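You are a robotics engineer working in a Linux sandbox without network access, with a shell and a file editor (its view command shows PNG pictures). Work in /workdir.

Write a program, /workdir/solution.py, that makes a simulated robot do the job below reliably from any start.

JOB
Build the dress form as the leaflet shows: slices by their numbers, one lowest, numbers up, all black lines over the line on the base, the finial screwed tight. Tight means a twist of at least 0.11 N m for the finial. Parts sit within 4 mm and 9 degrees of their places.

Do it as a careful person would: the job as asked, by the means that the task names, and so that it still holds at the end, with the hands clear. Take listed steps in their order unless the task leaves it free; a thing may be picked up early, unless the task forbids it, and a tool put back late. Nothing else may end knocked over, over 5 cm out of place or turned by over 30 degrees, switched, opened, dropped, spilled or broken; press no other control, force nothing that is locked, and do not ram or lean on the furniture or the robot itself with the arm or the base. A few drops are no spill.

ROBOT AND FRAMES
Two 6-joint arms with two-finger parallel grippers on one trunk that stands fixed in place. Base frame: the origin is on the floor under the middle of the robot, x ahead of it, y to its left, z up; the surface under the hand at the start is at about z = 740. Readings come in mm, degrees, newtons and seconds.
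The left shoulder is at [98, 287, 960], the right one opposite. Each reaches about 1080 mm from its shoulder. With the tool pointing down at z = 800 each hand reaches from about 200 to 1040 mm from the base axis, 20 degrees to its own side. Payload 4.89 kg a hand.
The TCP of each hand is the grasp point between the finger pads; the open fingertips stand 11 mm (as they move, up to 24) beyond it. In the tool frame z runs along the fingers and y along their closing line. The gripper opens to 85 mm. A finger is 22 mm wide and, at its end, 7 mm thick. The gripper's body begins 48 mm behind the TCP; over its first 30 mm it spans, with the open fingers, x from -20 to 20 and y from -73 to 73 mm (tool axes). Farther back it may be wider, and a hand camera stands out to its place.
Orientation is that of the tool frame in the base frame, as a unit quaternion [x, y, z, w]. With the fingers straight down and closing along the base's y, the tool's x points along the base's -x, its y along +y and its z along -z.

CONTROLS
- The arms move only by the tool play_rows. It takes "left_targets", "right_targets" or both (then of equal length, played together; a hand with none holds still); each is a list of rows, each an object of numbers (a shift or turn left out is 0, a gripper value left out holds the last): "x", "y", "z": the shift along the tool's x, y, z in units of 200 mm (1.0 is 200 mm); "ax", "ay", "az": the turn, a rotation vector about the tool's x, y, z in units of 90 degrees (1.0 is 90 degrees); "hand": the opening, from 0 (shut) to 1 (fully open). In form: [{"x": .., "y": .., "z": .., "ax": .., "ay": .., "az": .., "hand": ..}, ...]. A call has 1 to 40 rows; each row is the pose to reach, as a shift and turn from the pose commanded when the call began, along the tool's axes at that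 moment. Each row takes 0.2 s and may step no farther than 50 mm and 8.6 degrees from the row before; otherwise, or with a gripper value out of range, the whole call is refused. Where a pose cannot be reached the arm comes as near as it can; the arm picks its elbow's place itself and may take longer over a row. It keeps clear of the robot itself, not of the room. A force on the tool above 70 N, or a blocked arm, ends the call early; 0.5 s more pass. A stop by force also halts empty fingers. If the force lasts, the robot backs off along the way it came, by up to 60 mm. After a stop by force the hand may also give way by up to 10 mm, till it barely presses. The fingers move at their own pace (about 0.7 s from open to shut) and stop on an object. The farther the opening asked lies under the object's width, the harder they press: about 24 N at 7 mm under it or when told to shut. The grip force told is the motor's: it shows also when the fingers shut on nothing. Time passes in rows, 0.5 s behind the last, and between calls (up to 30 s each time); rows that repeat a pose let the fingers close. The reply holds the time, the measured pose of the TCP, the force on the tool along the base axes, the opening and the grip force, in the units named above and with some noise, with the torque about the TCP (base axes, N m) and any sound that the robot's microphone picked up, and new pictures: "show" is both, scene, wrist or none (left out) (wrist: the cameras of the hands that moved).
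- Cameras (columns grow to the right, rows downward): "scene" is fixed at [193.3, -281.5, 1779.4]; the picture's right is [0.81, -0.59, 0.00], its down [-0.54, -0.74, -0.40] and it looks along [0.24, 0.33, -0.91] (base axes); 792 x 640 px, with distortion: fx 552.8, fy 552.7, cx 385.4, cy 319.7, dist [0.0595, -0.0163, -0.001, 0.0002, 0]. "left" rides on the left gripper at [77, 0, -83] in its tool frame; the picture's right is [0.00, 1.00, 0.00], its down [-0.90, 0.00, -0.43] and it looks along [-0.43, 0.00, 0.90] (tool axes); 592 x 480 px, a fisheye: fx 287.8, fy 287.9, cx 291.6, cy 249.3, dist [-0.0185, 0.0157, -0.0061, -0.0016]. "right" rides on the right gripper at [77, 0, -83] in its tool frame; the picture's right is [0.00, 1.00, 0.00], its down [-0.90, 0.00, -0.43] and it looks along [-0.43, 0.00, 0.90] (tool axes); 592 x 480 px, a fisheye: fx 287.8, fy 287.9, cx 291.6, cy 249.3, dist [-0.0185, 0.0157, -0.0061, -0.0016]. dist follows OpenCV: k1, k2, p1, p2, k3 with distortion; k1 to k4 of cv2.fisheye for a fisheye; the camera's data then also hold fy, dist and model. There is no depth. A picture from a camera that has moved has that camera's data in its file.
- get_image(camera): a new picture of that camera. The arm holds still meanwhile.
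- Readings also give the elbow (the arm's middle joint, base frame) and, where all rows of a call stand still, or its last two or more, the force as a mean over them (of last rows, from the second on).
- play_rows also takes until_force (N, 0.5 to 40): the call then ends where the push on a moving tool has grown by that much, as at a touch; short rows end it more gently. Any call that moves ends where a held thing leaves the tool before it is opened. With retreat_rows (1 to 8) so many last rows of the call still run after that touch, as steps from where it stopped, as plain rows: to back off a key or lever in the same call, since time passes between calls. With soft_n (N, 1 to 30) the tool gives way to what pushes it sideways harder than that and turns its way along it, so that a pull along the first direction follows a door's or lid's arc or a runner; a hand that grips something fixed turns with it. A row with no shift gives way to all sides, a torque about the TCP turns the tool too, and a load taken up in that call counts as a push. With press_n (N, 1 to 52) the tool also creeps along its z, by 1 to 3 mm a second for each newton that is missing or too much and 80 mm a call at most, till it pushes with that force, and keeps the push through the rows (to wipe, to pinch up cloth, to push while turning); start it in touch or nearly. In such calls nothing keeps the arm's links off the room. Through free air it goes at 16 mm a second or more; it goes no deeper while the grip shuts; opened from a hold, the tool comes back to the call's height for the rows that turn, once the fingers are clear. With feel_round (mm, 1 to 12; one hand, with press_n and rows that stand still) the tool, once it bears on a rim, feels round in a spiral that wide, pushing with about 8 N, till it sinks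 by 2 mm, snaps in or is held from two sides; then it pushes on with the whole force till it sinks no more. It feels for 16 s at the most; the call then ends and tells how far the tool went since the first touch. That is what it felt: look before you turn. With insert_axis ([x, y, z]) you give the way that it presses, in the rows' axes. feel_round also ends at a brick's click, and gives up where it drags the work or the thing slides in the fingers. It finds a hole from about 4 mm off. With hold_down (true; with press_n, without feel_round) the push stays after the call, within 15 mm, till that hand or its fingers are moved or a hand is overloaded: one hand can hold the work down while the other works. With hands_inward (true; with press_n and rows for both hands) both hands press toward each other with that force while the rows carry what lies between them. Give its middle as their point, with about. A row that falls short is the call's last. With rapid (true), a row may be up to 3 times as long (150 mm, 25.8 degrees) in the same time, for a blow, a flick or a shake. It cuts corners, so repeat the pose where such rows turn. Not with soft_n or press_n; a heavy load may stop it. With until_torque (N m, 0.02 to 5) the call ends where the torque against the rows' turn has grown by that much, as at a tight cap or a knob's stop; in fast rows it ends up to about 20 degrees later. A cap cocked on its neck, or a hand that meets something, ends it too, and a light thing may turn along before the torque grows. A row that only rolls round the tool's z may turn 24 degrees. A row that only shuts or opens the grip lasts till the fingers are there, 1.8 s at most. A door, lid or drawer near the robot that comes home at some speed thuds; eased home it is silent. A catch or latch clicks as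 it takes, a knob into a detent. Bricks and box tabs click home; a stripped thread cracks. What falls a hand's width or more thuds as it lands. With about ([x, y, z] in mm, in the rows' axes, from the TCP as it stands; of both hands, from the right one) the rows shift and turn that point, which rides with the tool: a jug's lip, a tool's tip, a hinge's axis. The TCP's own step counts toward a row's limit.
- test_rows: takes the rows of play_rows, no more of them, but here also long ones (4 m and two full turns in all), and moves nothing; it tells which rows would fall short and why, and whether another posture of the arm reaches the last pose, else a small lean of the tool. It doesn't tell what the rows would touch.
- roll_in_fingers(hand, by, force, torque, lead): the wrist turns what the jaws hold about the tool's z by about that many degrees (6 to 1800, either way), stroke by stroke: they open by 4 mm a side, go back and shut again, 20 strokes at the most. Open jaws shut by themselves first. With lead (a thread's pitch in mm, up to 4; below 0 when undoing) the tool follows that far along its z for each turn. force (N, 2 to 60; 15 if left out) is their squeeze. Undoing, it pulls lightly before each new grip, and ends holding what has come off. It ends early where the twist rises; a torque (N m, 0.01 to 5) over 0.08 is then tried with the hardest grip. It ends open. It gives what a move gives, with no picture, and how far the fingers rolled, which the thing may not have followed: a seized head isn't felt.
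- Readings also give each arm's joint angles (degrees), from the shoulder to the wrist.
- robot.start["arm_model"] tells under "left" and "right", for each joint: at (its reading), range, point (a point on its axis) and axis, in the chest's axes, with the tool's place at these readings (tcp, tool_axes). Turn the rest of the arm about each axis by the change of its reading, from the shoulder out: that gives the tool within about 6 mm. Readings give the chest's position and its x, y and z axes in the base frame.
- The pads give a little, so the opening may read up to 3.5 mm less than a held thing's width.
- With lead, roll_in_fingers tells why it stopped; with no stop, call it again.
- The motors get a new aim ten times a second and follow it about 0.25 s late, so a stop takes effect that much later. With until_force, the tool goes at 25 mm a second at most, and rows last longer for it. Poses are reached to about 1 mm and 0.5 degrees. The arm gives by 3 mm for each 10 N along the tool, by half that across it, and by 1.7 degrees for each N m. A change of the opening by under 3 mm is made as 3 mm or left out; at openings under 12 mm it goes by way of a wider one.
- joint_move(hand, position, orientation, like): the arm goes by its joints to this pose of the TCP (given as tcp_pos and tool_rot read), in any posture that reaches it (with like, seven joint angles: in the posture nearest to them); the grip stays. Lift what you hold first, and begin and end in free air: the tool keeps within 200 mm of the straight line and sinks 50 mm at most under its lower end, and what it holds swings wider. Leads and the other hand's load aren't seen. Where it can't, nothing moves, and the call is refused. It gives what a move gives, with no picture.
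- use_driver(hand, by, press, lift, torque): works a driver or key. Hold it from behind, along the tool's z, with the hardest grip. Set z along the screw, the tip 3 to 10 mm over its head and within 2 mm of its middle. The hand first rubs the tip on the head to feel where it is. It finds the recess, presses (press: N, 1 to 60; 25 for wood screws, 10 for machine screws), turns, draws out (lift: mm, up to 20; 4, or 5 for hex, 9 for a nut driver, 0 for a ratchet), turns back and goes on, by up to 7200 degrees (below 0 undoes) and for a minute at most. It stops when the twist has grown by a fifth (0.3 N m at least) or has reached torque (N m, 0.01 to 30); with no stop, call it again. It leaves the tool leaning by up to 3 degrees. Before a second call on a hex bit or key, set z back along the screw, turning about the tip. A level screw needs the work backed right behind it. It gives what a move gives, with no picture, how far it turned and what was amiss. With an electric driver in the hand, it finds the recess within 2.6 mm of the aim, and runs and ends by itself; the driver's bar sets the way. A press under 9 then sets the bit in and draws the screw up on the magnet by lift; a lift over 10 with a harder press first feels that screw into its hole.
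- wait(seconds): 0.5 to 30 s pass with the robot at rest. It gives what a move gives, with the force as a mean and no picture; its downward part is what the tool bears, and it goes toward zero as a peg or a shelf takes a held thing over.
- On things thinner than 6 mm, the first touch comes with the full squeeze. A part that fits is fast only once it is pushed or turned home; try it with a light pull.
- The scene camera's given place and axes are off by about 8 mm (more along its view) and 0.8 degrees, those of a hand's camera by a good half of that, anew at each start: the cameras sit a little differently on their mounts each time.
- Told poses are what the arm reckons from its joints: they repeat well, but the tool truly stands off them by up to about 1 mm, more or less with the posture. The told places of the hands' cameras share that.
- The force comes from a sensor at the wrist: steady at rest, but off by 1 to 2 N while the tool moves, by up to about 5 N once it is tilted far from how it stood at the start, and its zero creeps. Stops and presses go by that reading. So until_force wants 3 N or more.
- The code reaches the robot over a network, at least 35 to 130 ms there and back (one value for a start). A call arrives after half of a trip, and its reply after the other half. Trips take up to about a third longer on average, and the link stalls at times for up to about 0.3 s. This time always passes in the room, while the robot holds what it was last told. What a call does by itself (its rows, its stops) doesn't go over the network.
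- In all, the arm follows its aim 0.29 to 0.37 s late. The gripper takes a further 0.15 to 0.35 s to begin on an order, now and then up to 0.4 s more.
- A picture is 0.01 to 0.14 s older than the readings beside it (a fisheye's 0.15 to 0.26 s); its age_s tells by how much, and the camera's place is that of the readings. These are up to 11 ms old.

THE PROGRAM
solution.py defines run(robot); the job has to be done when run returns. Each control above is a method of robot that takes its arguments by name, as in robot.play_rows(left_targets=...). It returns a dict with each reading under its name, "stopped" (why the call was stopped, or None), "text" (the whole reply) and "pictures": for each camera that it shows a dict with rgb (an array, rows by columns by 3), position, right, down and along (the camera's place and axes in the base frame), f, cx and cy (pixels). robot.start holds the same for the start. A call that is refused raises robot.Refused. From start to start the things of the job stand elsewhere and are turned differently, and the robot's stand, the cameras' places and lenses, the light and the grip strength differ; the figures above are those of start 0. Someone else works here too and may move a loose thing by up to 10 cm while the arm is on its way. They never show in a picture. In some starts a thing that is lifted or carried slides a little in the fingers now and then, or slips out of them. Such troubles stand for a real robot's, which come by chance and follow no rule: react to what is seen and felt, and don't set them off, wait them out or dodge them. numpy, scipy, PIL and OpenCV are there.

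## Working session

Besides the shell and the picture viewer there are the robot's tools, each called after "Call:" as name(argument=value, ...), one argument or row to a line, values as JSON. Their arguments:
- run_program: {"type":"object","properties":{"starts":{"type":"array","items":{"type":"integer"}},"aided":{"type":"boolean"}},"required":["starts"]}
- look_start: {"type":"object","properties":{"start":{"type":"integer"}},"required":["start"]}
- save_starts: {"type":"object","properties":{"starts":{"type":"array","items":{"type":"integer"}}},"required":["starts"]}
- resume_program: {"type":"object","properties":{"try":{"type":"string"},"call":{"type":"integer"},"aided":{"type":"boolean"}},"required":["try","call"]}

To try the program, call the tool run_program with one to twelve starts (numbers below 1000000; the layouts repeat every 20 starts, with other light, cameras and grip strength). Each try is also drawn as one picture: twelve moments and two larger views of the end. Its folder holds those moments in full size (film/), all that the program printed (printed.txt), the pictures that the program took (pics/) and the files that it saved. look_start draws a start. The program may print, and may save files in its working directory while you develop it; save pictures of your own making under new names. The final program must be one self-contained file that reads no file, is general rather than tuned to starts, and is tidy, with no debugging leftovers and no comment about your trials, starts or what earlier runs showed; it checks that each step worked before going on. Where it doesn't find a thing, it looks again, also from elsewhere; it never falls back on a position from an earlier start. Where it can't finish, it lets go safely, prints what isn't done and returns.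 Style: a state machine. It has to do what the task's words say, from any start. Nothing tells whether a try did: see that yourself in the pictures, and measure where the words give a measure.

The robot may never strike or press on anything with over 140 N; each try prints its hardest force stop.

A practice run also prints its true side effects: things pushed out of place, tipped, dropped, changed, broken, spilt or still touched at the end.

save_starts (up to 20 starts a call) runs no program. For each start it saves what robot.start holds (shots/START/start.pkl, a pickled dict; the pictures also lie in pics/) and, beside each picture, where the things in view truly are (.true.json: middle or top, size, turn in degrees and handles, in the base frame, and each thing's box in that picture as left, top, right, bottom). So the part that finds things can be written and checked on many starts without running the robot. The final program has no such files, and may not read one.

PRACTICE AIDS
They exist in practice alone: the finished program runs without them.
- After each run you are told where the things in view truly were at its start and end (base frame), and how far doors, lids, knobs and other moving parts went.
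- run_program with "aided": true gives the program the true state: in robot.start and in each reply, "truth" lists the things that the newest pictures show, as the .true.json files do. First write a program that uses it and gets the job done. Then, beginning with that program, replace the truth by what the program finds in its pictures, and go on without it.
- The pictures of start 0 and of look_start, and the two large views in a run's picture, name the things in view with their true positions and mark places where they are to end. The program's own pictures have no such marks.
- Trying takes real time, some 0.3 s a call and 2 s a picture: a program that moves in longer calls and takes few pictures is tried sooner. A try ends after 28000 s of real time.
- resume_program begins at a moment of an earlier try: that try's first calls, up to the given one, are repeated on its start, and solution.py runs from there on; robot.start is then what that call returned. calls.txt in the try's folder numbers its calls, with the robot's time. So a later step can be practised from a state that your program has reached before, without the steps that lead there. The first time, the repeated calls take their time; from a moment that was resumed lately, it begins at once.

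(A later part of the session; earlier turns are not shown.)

View /workdir/tmp/m0.png

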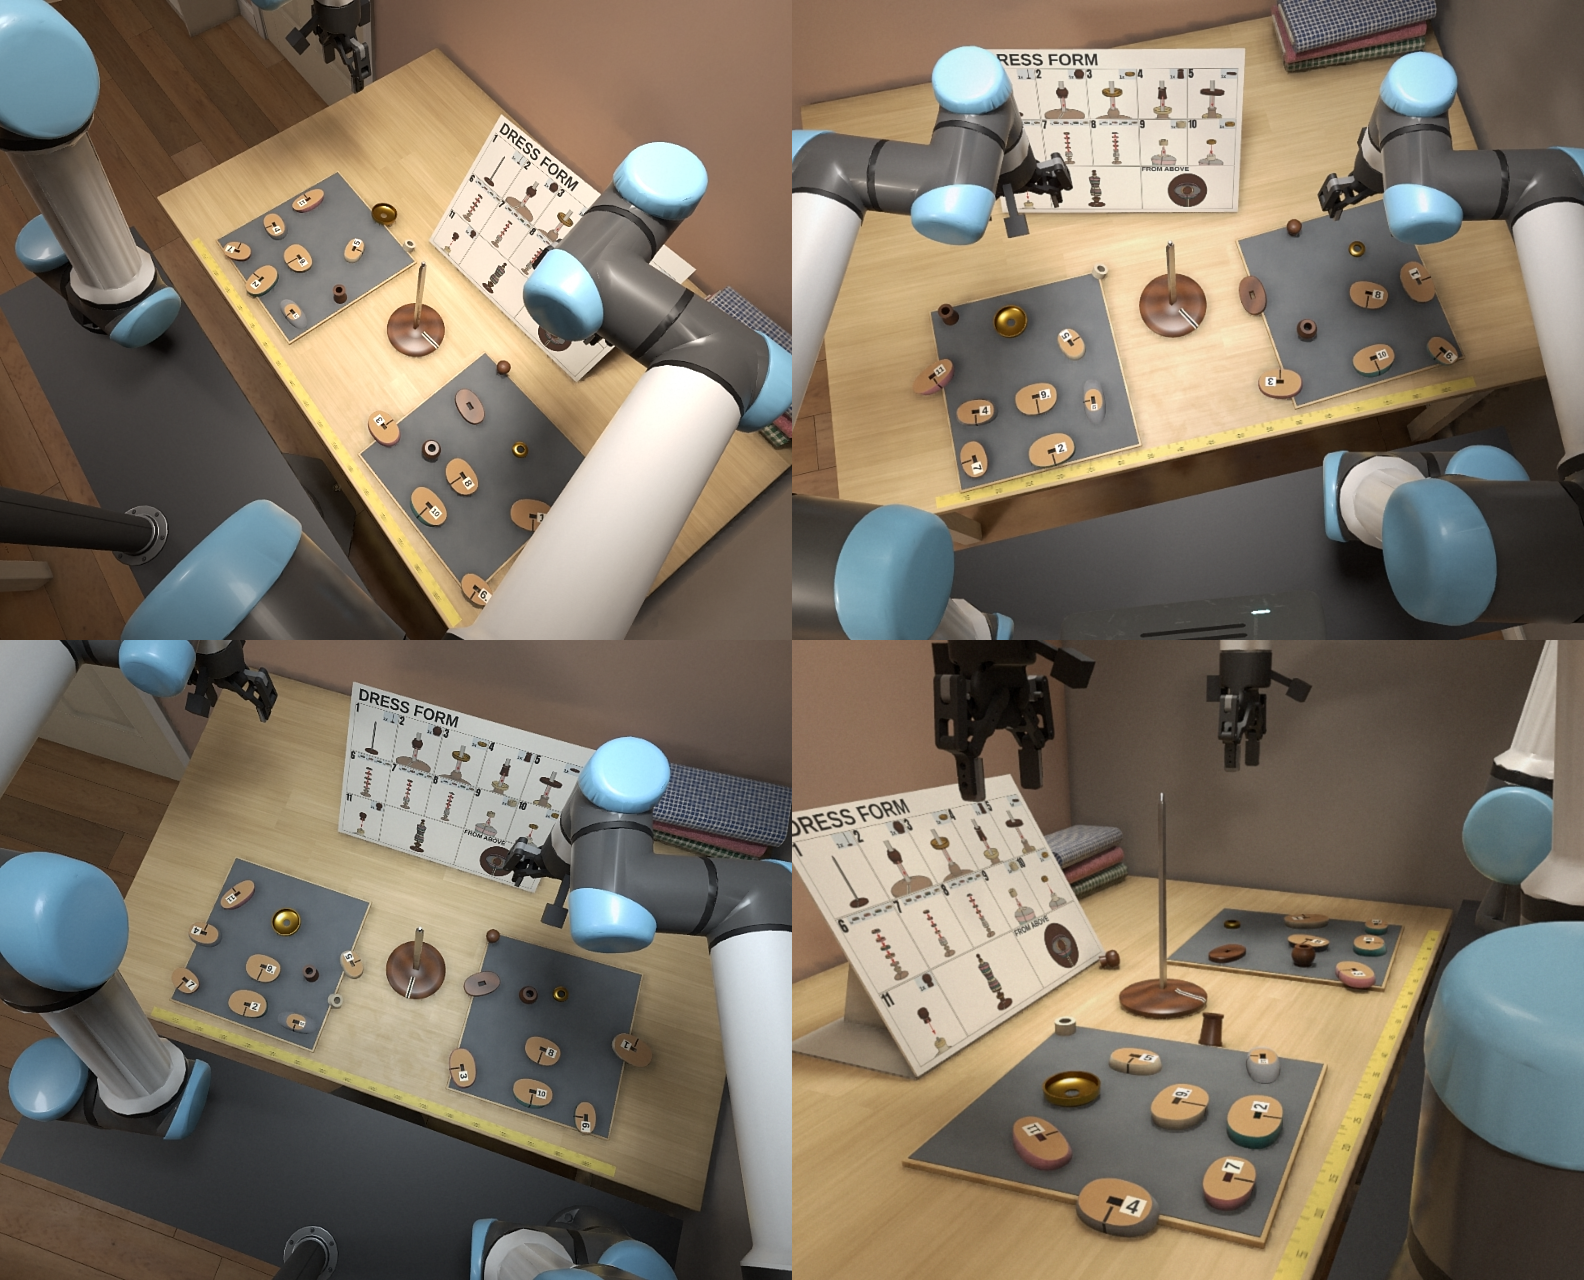

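View /workdir/tmp/m2.png

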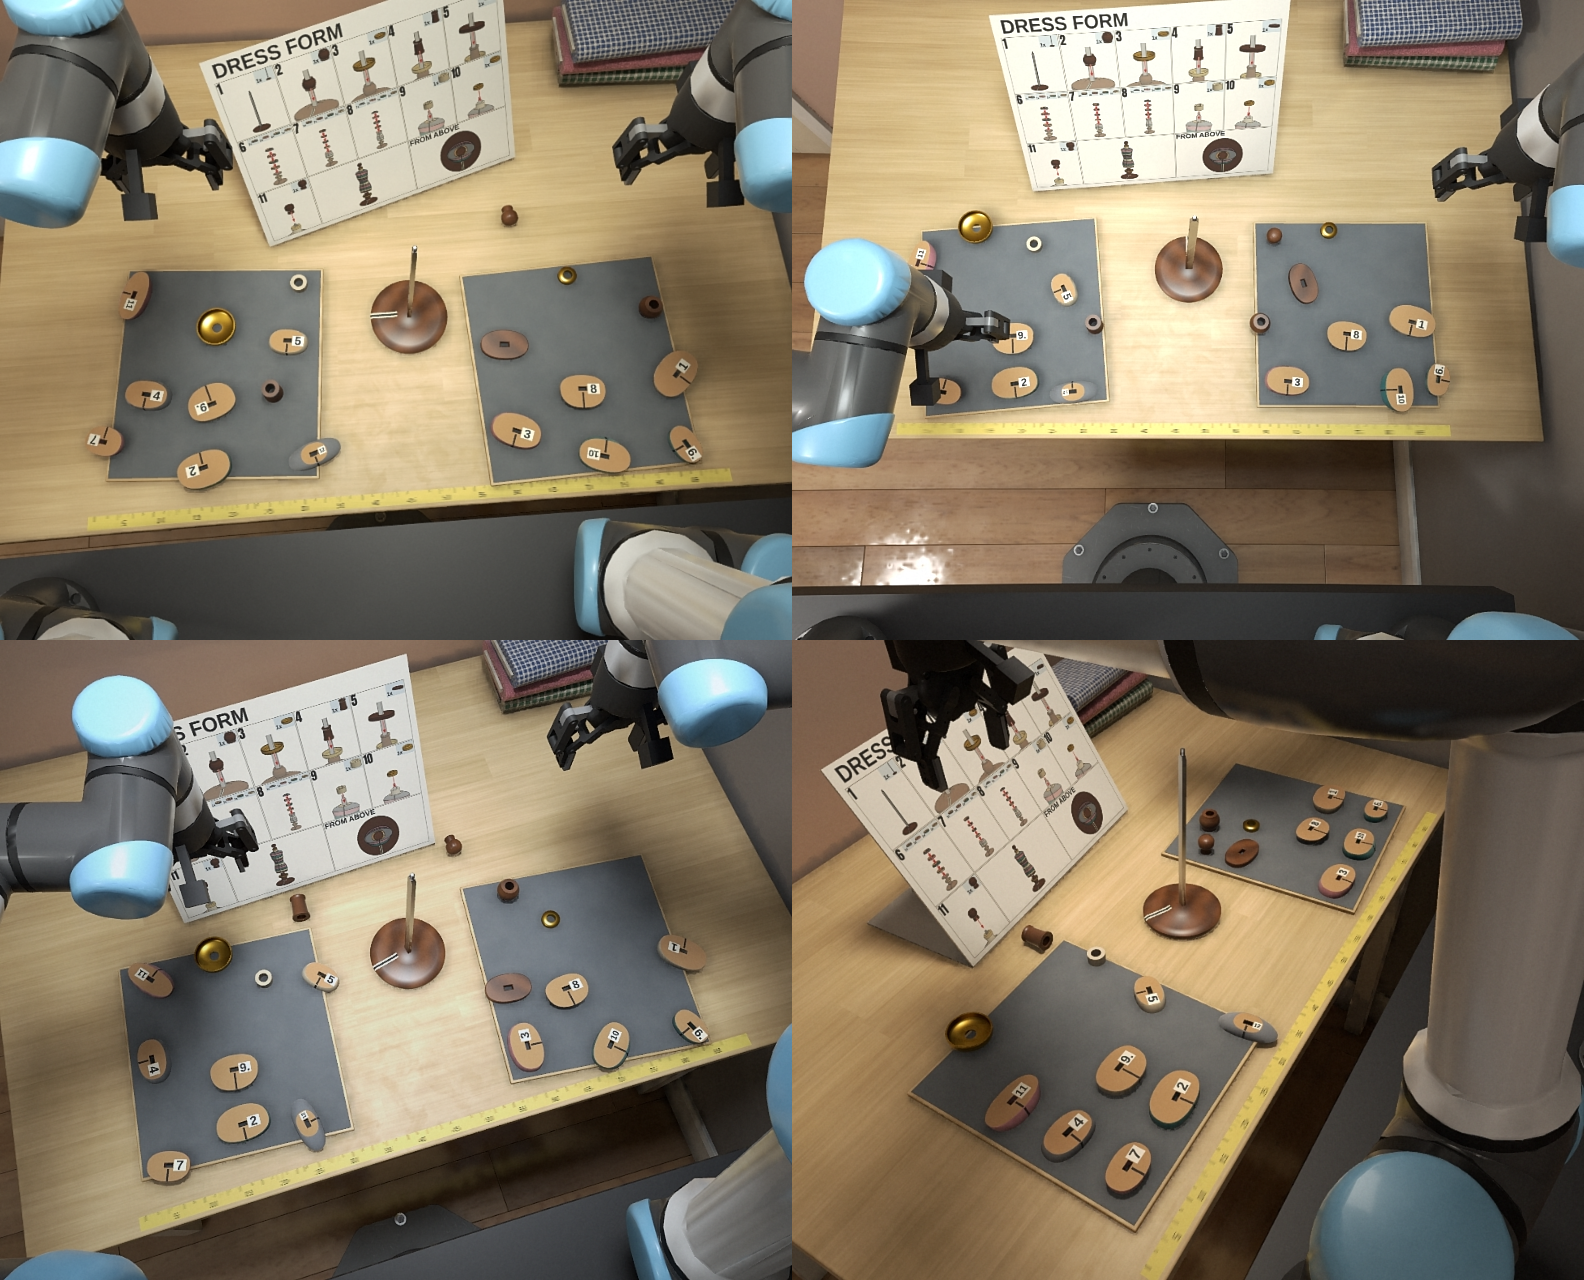

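View /workdir/tmp/m3.png

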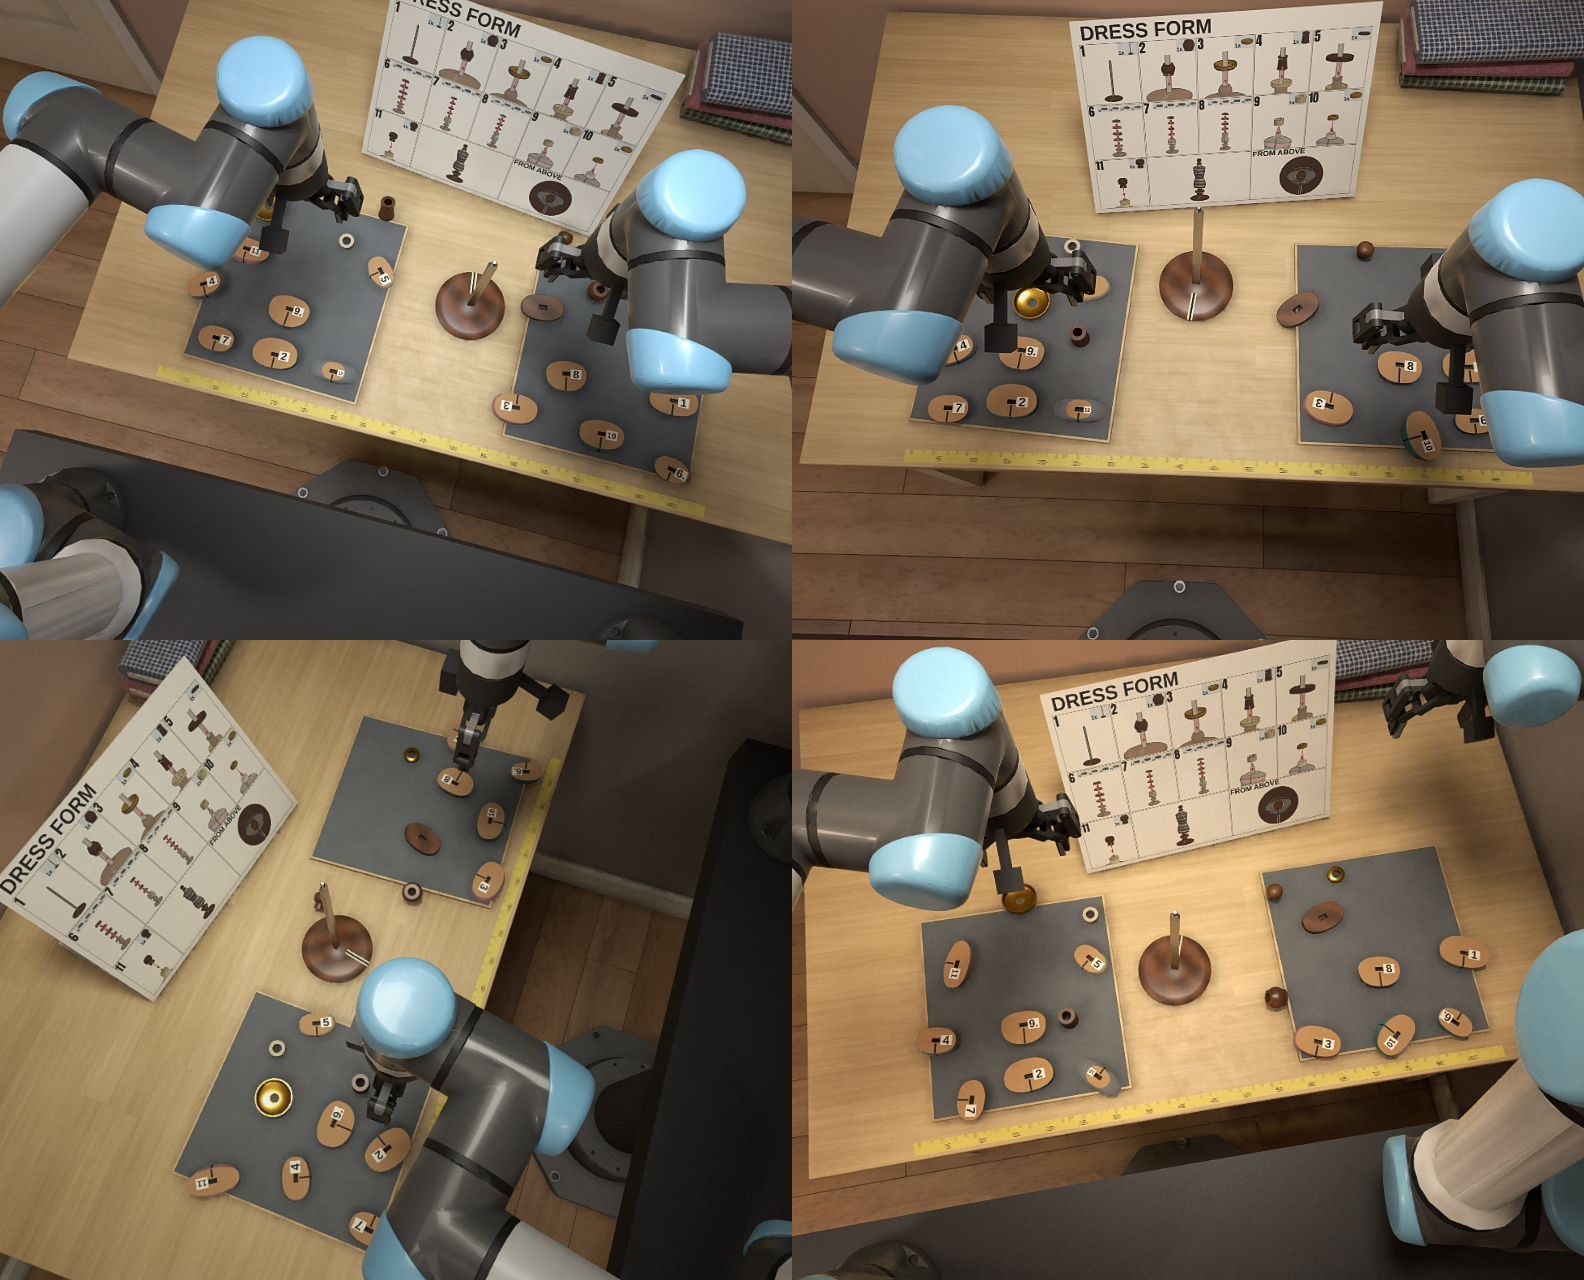

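Call:
look_start(
  start=3,
)

```text
clock: 0.0
left_tcp_pos: [541.7, 144.2, 1045.4]
left_tool_rot: [0.0, 1.0, -0.001, -0.001]
left_force: [0.0, 0.0, 0.0]
left_torque: [0.0, 0.0, 0.0]
left_grip_width: 85.1
left_finger_force: 0.0
left_joint angles: [15.8, 7.9, 0.0, 95.9, 103.7, 89.9, 15.8]
left_elbow: [113.9, 397.1, 1381.0]
right_tcp_pos: [487.0, -377.9, 1021.8]
right_tool_rot: [-0.001, 1.0, 0.0, 0.001]
right_force: [0.0, 0.0, 0.0]
right_torque: [0.0, 0.0, 0.0]
right_grip_width: 85.1
right_finger_force: 0.1
right_joint angles: [-12.6, -9.2, 0.0, 116.3, 107.2, 90.0, -12.6]
right_elbow: [-3.8, -397.9, 1380.0]
chest position: [-0.0, -0.1, 959.9]
chest axes: [[1.0, 0.0004, 0.0], [-0.0004, 1.0, 0.0], [0.0, 0.0, 1.0]]
pictures: runs/002_start3/pics/000_scene.png, runs/002_start3/pics/000_right.png, runs/002_start3/pics/000_left.png
```

View /workdir/runs/002_start3/pics/000_scene.png

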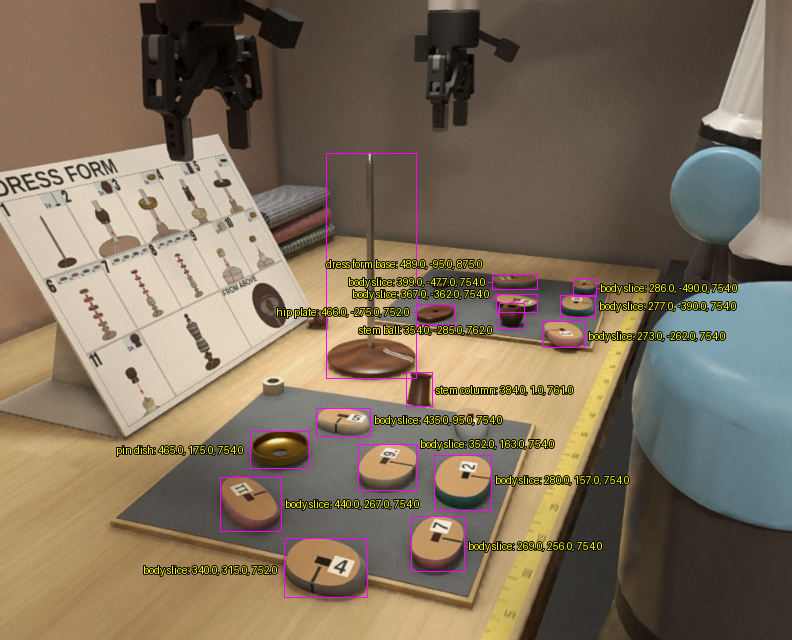

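```bash
cd /workdir && ls -R runs; python3 - <<'E'
import pickle, numpy as np
for s in range(20):
    d=pickle.load(open(f'shots/{s}/start.pkl','rb'))
    print(s,d['left_tcp_pos'],d['right_tcp_pos'],d['scene']['position'],round(d['scene']['f']),d['left']['f'],d['right']['f'],d['left']['cx'],d['left']['cy'],d['left']['rgb'].shape,d['chest position'])
E
```

```text
runs:
002_start3

runs/002_start3:
pics

runs/002_start3/pics:
000_left.json
000_left.png
000_right.json
000_right.png
000_scene.json
000_scene.pngTraceback (most recent call last):
  File "<stdin>", line 4, in <module>
KeyError: 'scene'
```

```bash
cd /workdir && python3 - <<'E'
import pickle, numpy as np
for s in range(20):
    d=pickle.load(open(f'shots/{s}/start.pkl','rb'))
    p=d['pictures']
    print(s,d['left_tcp_pos'],d['right_tcp_pos'],p['scene']['position'],round(p['scene']['f']),p['left']['f'],p['right']['f'],p['left']['cx'],p['left']['cy'],p['left']['rgb'].shape,p['left']['dist'],d['chest position'])
print(d.keys())
E
```

```text
0 [630.0, 443.8, 1021.3] [596.1, -163.0, 1069.5] [ 193.3 -281.5 1779.4] 553 287.8 287.8 291.6 249.3 (480, 592, 3) [-0.0185  0.0157 -0.0061 -0.0016] [-0.0, -0.1, 960.2]
1 [552.6, 94.1, 1096.6] [464.8, -370.7, 1058.2] [-1.3400e+01 -7.0000e-01  2.1431e+03] 862 287.8 287.8 291.6 249.3 (480, 592, 3) [-0.0185  0.0157 -0.0061 -0.0016] [0.1, 0.1, 959.9]
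2 [700.0, 387.7, 1028.6] [533.8, -172.0, 1072.9] [ 170.7  -68.6 1856.7] 590 287.8 287.8 291.6 249.3 (480, 592, 3) [-0.0185  0.0157 -0.0061 -0.0016] [0.2, -0.0, 960.1]
3 [541.7, 144.2, 1045.4] [487.0, -377.9, 1021.8] [  86.6  770.3 1141.3] 776 287.8 287.8 291.6 249.3 (480, 592, 3) [-0.0185  0.0157 -0.0061 -0.0016] [-0.0, -0.1, 959.9]
4 [598.5, 101.0, 1037.9] [520.0, -441.7, 1010.3] [ 141.2   59.9 1814.2] 711 287.8 287.8 291.6 249.3 (480, 592, 3) [-0.0185  0.0157 -0.0061 -0.0016] [-0.1, -0.0, 959.9]
5 [548.2, 118.3, 1036.8] [616.0, -308.4, 1030.0] [ 170.1  -92.4 1860.5] 765 287.8 287.8 291.6 249.3 (480, 592, 3) [-0.0185  0.0157 -0.0061 -0.0016] [-0.2, -0.0, 960.0]
6 [598.0, 181.1, 1091.8] [574.9, -361.5, 1067.4] [ 310.4  -42.6 1834.6] 645 287.8 287.8 291.6 249.3 (480, 592, 3) [-0.0185  0.0157 -0.0061 -0.0016] [0.1, -0.1, 960.1]
7 [562.9, 300.7, 1073.9] [616.5, -200.0, 1081.8] [ 262.9  166.1 1864.2] 588 287.8 287.8 291.6 249.3 (480, 592, 3) [-0.0185  0.0157 -0.0061 -0.0016] [-0.0, 0.1, 959.9]
8 [528.3, 188.4, 1093.6] [508.6, -358.4, 1074.4] [ 116.   -15.5 1823.1] 744 287.8 287.8 291.6 249.3 (480, 592, 3) [-0.0185  0.0157 -0.0061 -0.0016] [-0.1, -0.1, 960.0]
9 [513.6, 224.7, 1001.6] [676.7, -418.3, 1086.8] [ 378.2  -43.8 1847.2] 664 287.8 287.8 291.6 249.3 (480, 592, 3) [-0.0185  0.0157 -0.0061 -0.0016] [0.1, -0.1, 959.9]
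10 [649.7, 124.6, 1005.2] [652.2, -382.7, 1039.5] [ 184.2   21.  1810.6] 734 287.8 287.8 291.6 249.3 (480, 592, 3) [-0.0185  0.0157 -0.0061 -0.0016] [0.1, 0.2, 959.9]
11 [607.9, 202.7, 1075.3] [621.0, -241.4, 1078.4] [  98.5  643.2 1454.6] 716 287.8 287.8 291.6 249.3 (480, 592, 3) [-0.0185  0.0157 -0.0061 -0.0016] [0.1, -0.1, 960.1]
12 [534.0, 169.4, 1050.2] [526.1, -193.8, 1041.1] [ 264.8   -7.4 1852.9] 670 287.8 287.8 291.6 249.3 (480, 592, 3) [-0.0185  0.0157 -0.0061 -0.0016] [-0.0, 0.0, 959.9]
13 [537.8, 157.4, 1069.0] [498.8, -256.0, 1053.9] [ 273.9  -25.  1796.2] 723 287.8 287.8 291.6 249.3 (480, 592, 3) [-0.0185  0.0157 -0.0061 -0.0016] [0.1, -0.1, 960.1]
14 [525.9, 194.5, 1017.7] [572.5, -248.3, 1025.6] [ 495.6  313.1 1810. ] 678 287.8 287.8 291.6 249.3 (480, 592, 3) [-0.0185  0.0157 -0.0061 -0.0016] [-0.1, -0.1, 959.9]
15 [542.8, 139.6, 1064.4] [666.5, -405.7, 1006.8] [ 157.8   27.2 1820. ] 701 287.8 287.8 291.6 249.3 (480, 592, 3) [-0.0185  0.0157 -0.0061 -0.0016] [0.0, 0.1, 960.2]
16 [536.2, 162.9, 1055.9] [615.8, -289.7, 1049.6] [ 212.   989.  1692.4] 862 287.8 287.8 291.6 249.3 (480, 592, 3) [-0.0185  0.0157 -0.0061 -0.0016] [-0.0, 0.0, 960.1]
17 [556.9, 232.1, 1001.9] [693.4, -315.9, 1023.8] [ 420.1    9.4 1836.9] 654 287.8 287.8 291.6 249.3 (480, 592, 3) [-0.0185  0.0157 -0.0061 -0.0016] [0.1, 0.1, 959.9]
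18 [538.8, 154.7, 1036.1] [728.7, -314.4, 995.2] [ 198.3  148.8 1823.9] 520 287.8 287.8 291.6 249.3 (480, 592, 3) [-0.0185  0.0157 -0.0061 -0.0016] [-0.0, 0.0, 960.2]
19 [557.2, 62.5, 1056.0] [515.7, -412.3, 1082.0] [  42.3  132.9 2148.8] 862 287.8 287.8 291.6 249.3 (480, 592, 3) [-0.0185  0.0157 -0.0061 -0.0016] [0.0, -0.1, 960.1]
dict_keys(['stopped', 'text', 'clock', 'left_tcp_pos', 'left_tool_rot', 'left_force', 'left_torque', 'left_grip_width', 'left_finger_force', 'left_joint angles', 'left_elbow', 'right_tcp_pos', 'right_tool_rot', 'right_force', 'right_torque', 'right_grip_width', 'right_finger_force', 'right_joint angles', 'right_elbow', 'chest position', 'chest axes', 'pictures', 'arm_model'])
```

```bash
cd /workdir && cat > solution.py <<'E'
import numpy as np, os, sys, time
from scipy.spatial.transform import Rotation as Rot, Slerp

def tool(az, tilt):
    """camera on top, fingers pointing along azimuth az, tilt from vertical"""
    a,t=np.radians(az),np.radians(tilt)
    z=np.array([np.sin(t)*np.cos(a),np.sin(t)*np.sin(a),-np.cos(t)])
    x=np.array([np.cos(t)*np.cos(a),np.cos(t)*np.sin(a),np.sin(t)])
    return np.column_stack([x,np.cross(z,x),z])

class H:
    def __init__(s,robot): s.r=robot; s.last=robot.start
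    def pose(s,h): return np.array(s.last[h+'_tcp_pos']),Rot.from_quat(s.last[h+'_tool_rot']).as_matrix()
    def move(s,h,p,R,hand=None,**k):
        p0,R0=s.pose(h); d=R0.T@(np.array(p,float)-p0); rv=Rot.from_matrix(R0.T@R).as_rotvec(degrees=True)
        n=int(max(1,np.ceil(np.linalg.norm(d)/40),np.ceil(np.linalg.norm(rv)/8)))
        rows=[dict(zip(['x','y','z','ax','ay','az'],map(float,[*(d*i/n/200),*(rv*i/n/90)]))) for i in range(1,n+1)]
        rows.append(dict(rows[-1]))
        if hand is not None:
            for r in rows: r['hand']=hand
        t=time.time()
        s.last=s.r.play_rows(**{h+'_targets':rows},**k)
        print(h,'move',np.round(p),'->',s.last[h+'_tcp_pos'],s.last[h+'_joint angles'],s.last['stopped'],n,'rows',round(time.time()-t,2),s.last['clock'])
        return s.last
    def pic(s,h):
        t=time.time(); r=s.r.get_image(camera=h); print('pic',h,round(time.time()-t,2),list(r.keys())[:4]); return r

def run(robot):
    print(os.getcwd(),os.path.exists('/workdir/shots'),sys.version, [m for m in dir(robot) if m[0]!='_'])
    h=H(robot)
    h.move('right',[560,-200,1100],tool(180,0))
    print(h.last['text'])
    r=h.pic('right'); print(r['text'])
    # leaflet
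    for p in ([720,-60,980],[720,60,980],[700,-40,900],[700,60,900]):
        h.move('right',[p[0],p[1],1100],tool(180,-15))
        h.move('right',p,tool(180,-15)); h.pic('right')
        h.move('right',[p[0],p[1],1100],tool(180,-15))
    h.move('right',[560,-200,1100],tool(180,0))
    for p in ([400,-170],[510,-160],[330,-230],[330,-90],[590,-130],[520,-260],[450,-350]):
        h.move('right',[p[0]+30,p[1],830],tool(180,0)); h.pic('right')
    h.move('right',[500,-300,1100],tool(180,0))
    for p in ([600,250],[500,420],[400,360],[320,360],[330,210],[425,200]):
        h.move('left',[p[0]+30,p[1],830],tool(180,0)); h.pic('left')
    h.move('left',[450,250,1060],tool(180,0))
    h.move('left',[540,43,1040],tool(180,0)); h.pic('left')
    h.move('left',[508,43,1040],tool(180,0)); h.pic('left')
    h.move('left',[508,43,1050],tool(-90,30)); h.pic('left')
    h.move('left',[508,43,1040],tool(-79,60)); h.pic('left')
    h.move('left',[508,70,1020],tool(-79,60)); h.pic('left'); h.pic('scene')
    h.move('right',[480,-130,1080],tool(150,0)); 
    h.move('right',[480,-150,1040],tool(180,0)); h.pic('right')
    r=robot.test_rows(right_targets=[dict(x=-4.0)]); print(r)
E
```

```text
(no output)
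```

Call:
run_program(
  starts=[0],
  aided=true,
)

```text
start 0: the program ran to its end; ended at 70 s after 62 calls; force stops 0; side effects: none; picture: runs/003_start0/film.png
truly, at the start (base frame, mm): dress form base middle [508.0, 43.0, 875.0], turned 11.0 degrees; stem ball middle [383.0, -166.0, 762.0], turned 92.0 degrees; pin dish middle [617.0, 302.0, 751.0], turned -160.0 degrees; stem column middle [425.0, 190.0, 765.0], turned 7.0 degrees; hip plate middle [492.0, -144.0, 752.0], turned 82.0 degrees; body slice middle [456.0, -354.0, 754.0], turned -44.0 degrees; body slice middle [315.0, 314.0, 754.0], turned -165.0 degrees; body slice middle [337.0, -82.0, 752.0], turned 90.0 degrees; body slice middle [407.0, 415.0, 754.0], turned -98.0 degrees; body slice middle [511.0, 264.0, 754.0], turned 31.0 degrees; body slice middle [305.0, -384.0, 754.0], turned -74.0 degrees; body slice middle [309.0, 405.0, 754.0], turned 127.0 degrees; body slice middle [397.0, -234.0, 754.0], turned -93.0 degrees; body slice middle [402.0, 315.0, 754.0], turned -91.0 degrees; body slice middle [318.0, -239.0, 754.0], turned -84.0 degrees; body slice middle [501.0, 429.0, 754.0], turned -180.0 degrees
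truly, at the end (base frame, mm): dress form base middle [508.0, 43.0, 875.0], turned 11.0 degrees; stem ball middle [383.0, -166.0, 762.0], turned 92.0 degrees; pin dish middle [617.0, 302.0, 751.0], turned -160.0 degrees; stem column middle [425.0, 190.0, 765.0], turned 7.0 degrees; hip plate middle [492.0, -144.0, 752.0], turned 82.0 degrees; body slice middle [456.0, -354.0, 754.0], turned -44.0 degrees; body slice middle [315.0, 314.0, 754.0], turned -165.0 degrees; body slice middle [337.0, -82.0, 752.0], turned 90.0 degrees; body slice middle [407.0, 415.0, 754.0], turned -98.0 degrees; body slice middle [511.0, 264.0, 754.0], turned 31.0 degrees; body slice middle [305.0, -384.0, 754.0], turned -74.0 degrees; body slice middle [309.0, 405.0, 754.0], turned 127.0 degrees; body slice middle [397.0, -234.0, 754.0], turned -93.0 degrees; body slice middle [402.0, 315.0, 754.0], turned -91.0 degrees; body slice middle [318.0, -239.0, 754.0], turned -84.0 degrees; body slice middle [501.0, 429.0, 754.0], turned -180.0 degrees
clear posture reaches the last pose from here)', 'right hand would fall short': 'row 1 (row 1: joint 3 at its end (1 is at the shoulder); short by 401.0 mm and 0.0 degrees; no clear posture reaches the last pose from here)', 'truth': [{'name': 'dress form base', 'centre': [508.0, 43.0, 875.0], 'size': [116.0, 116.0, 270.0], 'yaw': 11.0, 'tilt': 0, 'foot_top_z': [740.0, 1010.0]}, {'name': 'stem ball', 'centre': [383.0, -166.0, 762.0], 'size': [35.0, 35.0, 28.0], 'yaw': 92.0, 'tilt': 0, 'foot_top_z': [748.0, 776.0]}, {'name': 'pin dish', 'centre': [617.0, 302.0, 751.0], 'size': [57.0, 57.0, 12.0], 'yaw': -160.0, 'tilt': 12, 'foot_top_z': [737.0, 764.0]}, {'name': 'stem column', 'centre': [425.0, 190.0, 765.0], 'size': [28.0, 28.0, 35.0], 'yaw': 7.0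, 'tilt': 0, 'foot_top_z': [748.0, 783.0]}, {'name': 'hip plate', 'centre': [492.0, -144.0, 752.0], 'size': [70.0, 44.0, 9.0], 'yaw': 82.0, 'tilt': 0, 'foot_top_z': [748.0, 757.0]}, {'name': 'body slice', 'centre': [456.0, -354.0, 754.0], 'size': [76.0, 50.0, 12.0], 'yaw': -44.0, 'tilt': 0, 'foot_top_z': [748.0, 760.0]}, {'name': 'body slice', 'centre': [315.0, 314.0, 754.0], 'size': [76.0, 50.0, 12.0], 'yaw': -165.0, 'tilt': 0, 'foot_top_z': [748.0, 760.0]}, {'name': 'body slice', 'centre': [337.0, -82.0, 752.0], 'size': [74.0, 49.0, 12.0], 'yaw': 90.0, 'tilt': 10, 'foot_top_z': [740.0, 765.0]}, {'name': 'body slice', 'centre': [407.0, 415.0, 754.0], 'size': [68.0, 45.0, 12.0], 'yaw': -98.0, 'tilt': 0, 'foot_top_z': [748.0, 760.0]}, {'name': 'body slice', 'centre': [511.0, 264.0, 754.0], 'size': [59.0, 40.0, 12.0], 'yaw': 31.0, 'tilt': 0, 'foot_top_z': [748.0, 760.0]}, {'name': 'body slice', 'centre': [305.0, -384.0, 754.0], 'size': [54.0, 36.0, 12.0], 'yaw': -74.0, 'tilt': 0, 'foot_top_z': [748.0, 760.0]}, {'name': 'body slice', 'centre': [309.0, 405.0, 754.0], 'size': [59.0, 40.0, 12.0], 'yaw': 127.0, 'tilt': 0, 'foot_top_z': [748.0, 760.0]}, {'name': 'body slice', 'centre': [397.0, -234.0, 754.0], 'size': [65.0, 48.0, 12.0], 'yaw': -93.0, 'tilt': 0, 'foot_top_z': [748.0, 760.0]}, {'name': 'body slice', 'centre': [402.0, 315.0, 754.0], 'size': [68.0, 51.0, 12.0], 'yaw': -91.0, 'tilt': 0, 'foot_top_z': [748.0, 760.0]}, {'name': 'body slice', 'centre': [318.0, -239.0, 754.0], 'size': [71.0, 50.0, 12.0], 'yaw': -84.0, 'tilt': 0, 'foot_top_z': [748.0, 760.0]}, {'name': 'body slice', 'centre': [501.0, 429.0, 754.0], 'size': [78.0, 44.0, 12.0], 'yaw': -180.0, 'tilt': 0, 'foot_top_z': [748.0, 760.0]}], 'pictures': {}}
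```

```bash
cd /workdir; cut -c1-260 runs/003_start0/printed.txt | head -120; ls runs/003_start0 runs/003_start0/pics | grep -v json | tr '\n' ' '
```

```text
/workdir/runs/003_start0 True 3.13.15 (main, Aug  5 2026, 12:25:43) [GCC 15.3.0] ['Refused', 'start']
right move [ 560 -200 1100] -> [559.9, -199.9, 1099.9] [9.6, 5.3, 0.0, 90.7, 96.1, 90.0, 9.5] None 2 rows 2.48 1.4
clock: 1.4
left_tcp_pos: [630.1, 443.5, 1021.3]
left_tool_rot: [0.0, 1.0, 0.0, 0.0]
left_force: [0.3, 0.5, 0.0]
left_torque: [-0.06, 0.04, 0.0]
left_grip_width: 85.2
left_finger_force: 0.1
left_joint angles: [-16.0, 10.8, 0.0, 96.1, 106.9, 90.0, -16.0]
left_elbow: [138.0, 435.0, 1377.0]
right_tcp_pos: [559.9, -199.9, 1099.9]
right_tool_rot: [0.0, 1.0, 0.0, 0.0]
right_force: [-0.8, 0.5, -0.8]
right_torque: [-0.06, -0.1, -0.01]
right_grip_width: 85.2
right_finger_force: 0.1
right_joint angles: [9.6, 5.3, 0.0, 90.7, 96.1, 90.0, 9.5]
right_elbow: [97.9, -407.0, 1382.9]
right joints allow a turn about the tool's z of: [160.0, -180.0]
chest position: [-0.0, -0.1, 960.2]
chest axes: [[1.0, -0.0001, -0.0001], [0.0001, 1.0, 0.0], [0.0001, 0.0, 1.0]]
pic right 1.03 ['stopped', 'text', 'taken', 'truth']
taken
right move [ 720  -60 1100] -> [720.3, -59.4, 1100.0] [20.0, 27.7, 0.0, 66.3, 108.0, 95.1, 19.5] None 6 rows 3.37 3.6
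right move [720 -60 980] -> [720.5, -60.4, 979.7] [20.0, 31.1, 0.0, 79.0, 124.2, 95.1, 19.4] None 4 rows 1.21 5.3
pic right 0.97 ['stopped', 'text', 'taken', 'truth']
right move [ 720  -60 1100] -> [718.7, -60.2, 1100.2] [20.0, 27.4, 0.0, 66.6, 108.1, 95.1, 19.5] None 4 rows 2.27 7.1
right move [ 720   60 1100] -> [719.7, 59.4, 1100.4] [28.7, 38.6, 0.0, 48.7, 100.5, 97.1, 27.5] None 4 rows 1.56 8.8
right move [720  60 980] -> [720.4, 60.3, 979.3] [28.7, 40.7, 0.0, 62.8, 116.6, 97.2, 28.0] None 4 rows 1.28 10.6
pic right 1.01 ['stopped', 'text', 'taken', 'truth']
right move [ 720   60 1100] -> [719.4, 60.2, 1100.3] [28.8, 38.6, 0.0, 48.6, 100.4, 97.1, 28.1] None 4 rows 2.63 12.4
right move [ 700  -40 1100] -> [700.3, -39.8, 1100.1] [22.2, 26.6, 0.0, 67.8, 108.4, 95.6, 21.6] None 3 rows 1.32 13.9
right move [700 -40 900] -> [700.8, -40.7, 900.0] [22.2, 35.0, 0.0, 85.6, 134.7, 95.9, 21.1] None 6 rows 1.69 16.1
pic right 0.96 ['stopped', 'text', 'taken', 'truth']
right move [ 700  -40 1100] -> [700.1, -40.3, 1100.2] [22.1, 26.6, 0.0, 67.8, 108.3, 95.6, 21.6] None 6 rows 3.5 18.3
right move [ 700   60 1100] -> [700.0, 60.1, 1099.7] [29.5, 36.0, 0.0, 53.0, 102.0, 97.4, 28.8] None 3 rows 1.95 19.8
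right move [700  60 900] -> [700.5, 59.8, 900.1] [29.4, 42.2, 0.0, 72.5, 127.9, 97.2, 28.3] None 5 rows 2.7 21.7
pic right 1.1 ['stopped', 'text', 'taken', 'truth']
right move [ 700   60 1100] -> [699.9, 59.4, 1100.0] [29.4, 35.8, 0.0, 53.3, 102.4, 97.3, 28.7] None 5 rows 3.32 23.8
right move [ 560 -200 1100] -> [560.2, -199.5, 1100.4] [9.4, 5.3, 0.0, 90.6, 96.0, 89.7, 9.4] None 8 rows 3.53 26.3
right move [ 430 -170  830] -> [429.6, -171.8, 830.4] [16.5, 10.7, 0.0, 130.4, 141.1, 90.1, 16.4] None 8 rows 2.29 28.8
pic right 0.95 ['stopped', 'text', 'taken', 'truth']
right move [ 540 -160  830] -> [540.7, -160.6, 829.3] [14.2, 21.9, 0.0, 114.3, 136.1, 90.1, 14.1] None 3 rows 2.18 30.4
pic right 0.78 ['stopped', 'text', 'taken', 'truth']
right move [ 360 -230  830] -> [359.6, -228.3, 830.5] [10.6, -1.0, 0.0, 143.8, 142.8, 90.1, 11.0] None 5 rows 3.58 32.4
pic right 0.68 ['stopped', 'text', 'taken', 'truth']
right move [360 -90 830] -> [359.8, -90.1, 830.1] [30.2, 10.8, 0.0, 130.4, 141.0, 89.9, 30.1] None 4 rows 1.53 34.2
pic right 1.01 ['stopped', 'text', 'taken', 'truth']
right move [ 620 -130  830] -> [620.0, -130.5, 830.2] [15.1, 30.7, 0.0, 99.6, 130.2, 90.2, 15.0] None 7 rows 2.69 36.7
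pic right 0.76 ['stopped', 'text', 'taken', 'truth']
right move [ 550 -260  830] -> [549.4, -259.7, 830.1] [3.0, 18.4, 0.0, 119.7, 138.3, 90.0, 3.4] None 4 rows 2.06 38.5
pic right 0.8 ['stopped', 'text', 'taken', 'truth']
right move [ 480 -350  830] -> [480.0, -350.1, 829.7] [-8.9, 8.4, 0.0, 133.6, 142.2, 90.0, -9.1] None 3 rows 1.32 40.1
pic right 1.0 ['stopped', 'text', 'taken', 'truth']
right move [ 500 -300 1100] -> [501.5, -301.4, 1100.0] [-2.1, -7.1, 0.0, 102.8, 95.5, 89.8, -2.3] None 7 rows 1.68 42.5
left move [630 250 830] -> [629.7, 250.2, 830.1] [3.6, 26.9, 0.0, 106.0, 132.9, 90.0, 3.6] None 7 rows 2.73 44.8
pic left 0.71 ['stopped', 'text', 'taken', 'truth']
left move [530 420 830] -> [530.1, 420.0, 829.8] [-16.6, 13.6, 0.0, 126.7, 140.2, 89.9, -16.6] None 5 rows 2.18 46.9
pic left 0.97 ['stopped', 'text', 'taken', 'truth']
left move [430 360 830] -> [430.1, 360.0, 830.3] [-11.7, 1.8, 0.0, 141.1, 142.9, 90.0, -11.7] None 3 rows 1.79 48.5
pic left 0.75 ['stopped', 'text', 'taken', 'truth']
left move [350 360 830] -> [350.2, 360.2, 829.8] [-15.3, -11.1, 0.0, 152.2, 141.1, 90.0, -15.3] None 3 rows 2.04 50.1
pic left 0.76 ['stopped', 'text', 'taken', 'truth']
left move [360 210 830] -> [359.6, 209.5, 830.2] [13.6, 0.6, 0.0, 142.3, 142.9, 90.1, 13.6] None 4 rows 1.65 51.9
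pic left 1.01 ['stopped', 'text', 'taken', 'truth']
left move [455 200 830] -> [455.0, 200.4, 829.6] [11.8, 11.6, 0.0, 129.4, 141.0, 90.0, 11.8] None 3 rows 1.87 53.5
pic left 0.75 ['stopped', 'text', 'taken', 'truth']
left move [ 450  250 1060] -> [449.8, 250.2, 1059.9] [5.1, -11.0, 0.0, 112.1, 101.1, 90.0, 5.2] None 6 rows 3.29 55.7
left move [ 540   43 1040] -> [539.9, 42.7, 1039.8] [25.5, 15.5, 0.0, 87.4, 102.8, 90.0, 25.5] None 6 rows 2.26 57.9
pic left 1.03 ['stopped', 'text', 'taken', 'truth']
left move [ 508   43 1040] -> [508.4, 43.3, 1040.1] [26.8, 12.1, 0.0, 91.7, 103.8, 90.0, 26.8] None 1 rows 1.38 59.1
pic left 0.81 ['stopped', 'text', 'taken', 'truth']
left move [ 508   43 1050] -> [507.8, 42.6, 1050.7] [14.7, 4.5, 0.0, 106.1, 118.6, 60.9, 106.6] None 12 rows 2.83 62.5
pic left 0.81 ['stopped', 'text', 'taken', 'truth']
left move [ 508   43 1040] -> [508.3, 43.2, 1039.1] [5.1, 5.9, 0.0, 126.9, 158.7, 33.7, 120.3] None 4 rows 1.42 64.3
pic left 1.01 ['stopped', 'text', 'taken', 'truth']
left move [ 508   70 1020] -> [507.7, 69.9, 1020.4] [1.4, 5.5, 0.0, 129.6, 155.7, 32.2, 114.0] None 1 rows 1.49 65.5
pic left 0.76 ['stopped', 'text', 'taken', 'truth']
pic scene 0.8 ['stopped', 'text', 'taken', 'truth']
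right move [ 480 -130 1080] -> [481.0, -129.7, 1079.7] [19.4, 0.8, 0.0, 98.6, 99.6, 90.1, 49.8] None 5 rows 1.7 67.6
right move [ 480 -150 1040] -> [480.0, -150.6, 1040.3] [17.0, 0.5, 0.0, 104.7, 104.8, 89.9, 17.1] None 4 rows 1.52 69.4
pic right 0.78 ['stopped', 'text', 'taken', 'truth']
{'stopped': None, 'text': 'right hand would fall short: row 1 (row 1: joint 3 at its end (1 is at the shoulder); short by 401.0 mm and 0.0 degrees; no clear posture reaches the last pose from here)', 'right hand would fall short': 'row 1 (row 1: joint 3 at its
runs/003_start0: calls.txt film film.png pics printed.txt solution.py  runs/003_start0/pics: 000_left.png 000_right.png 000_scene.png 002_right.png 006_right.png 011_right.png 016_right.png 021_right.png 026_right.png 028_right.png 030_right.png 033_right.png 035_right.png 037_right.png 040_right.png 043_left.png 046_left.png 048_left.png 050_left.png 053_left.png 055_left.png 059_left.png 061_left.png 063_left.png 066_left.png 068_left.png 069_scene.png 072_right.png 
```

```bash
cd /workdir && cat > mont.py <<'E'
import sys, cv2, numpy as np
def mont(out, files, cols=3, scale=1.0, crop=None):
    ims=[]
    for f in files:
        im=cv2.imread(f) if isinstance(f,str) else f
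        if crop: im=im[crop[1]:crop[3],crop[0]:crop[2]]
        if scale!=1: im=cv2.resize(im,None,fx=scale,fy=scale,interpolation=cv2.INTER_CUBIC if scale>1 else cv2.INTER_AREA)
        im=im.copy()
        if isinstance(f,str): cv2.putText(im,f.split('/')[-1][:-4],(4,im.shape[0]-6),0,0.5,(0,255,255),1)
        ims.append(im)
    h=max(i.shape[0] for i in ims); w=max(i.shape[1] for i in ims)
    rows=(len(ims)+cols-1)//cols
    M=np.zeros((rows*h,cols*w,3),np.uint8)
    for k,i in enumerate(ims): M[k//cols*h:k//cols*h+i.shape[0],k%cols*w:k%cols*w+i.shape[1]]=i
    cv2.imwrite(out,M)
if __name__=='__main__':
    import argparse
    a=argparse.ArgumentParser(); a.add_argument('out'); a.add_argument('files',nargs='+'); a.add_argument('-c',type=int,default=3); a.add_argument('-s',type=float,default=1); a.add_argument('--crop',type=int,nargs=4)
    a=a.parse_args(); mont(a.out,a.files,a.c,a.s,a.crop)
E
cd runs/003_start0/pics; python3 -c "
import cv2,numpy as np
a=[cv2.resize(cv2.imread(f)[::-1,::-1],None,fx=1.5,fy=1.5,interpolation=cv2.INTER_CUBIC) for f in ['016_right.png','021_right.png']]
cv2.imwrite('/workdir/tmp/a.png',np.hstack(a))"
python3 /workdir/mont.py /workdir/tmp/b.png 026_right.png 028_right.png 030_right.png 033_right.png 035_right.png 037_right.png -c 3 --crop 0 60 592 420
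python3 /workdir/mont.py /workdir/tmp/c.png 043_left.png 046_left.png 048_left.png 050_left.png 053_left.png 055_left.png -c 3 --crop 0 60 592 420
python3 /workdir/mont.py /workdir/tmp/d.png 059_left.png 061_left.png 063_left.png 066_left.png 068_left.png 072_right.png -c 3
```

```text
(no output)
```

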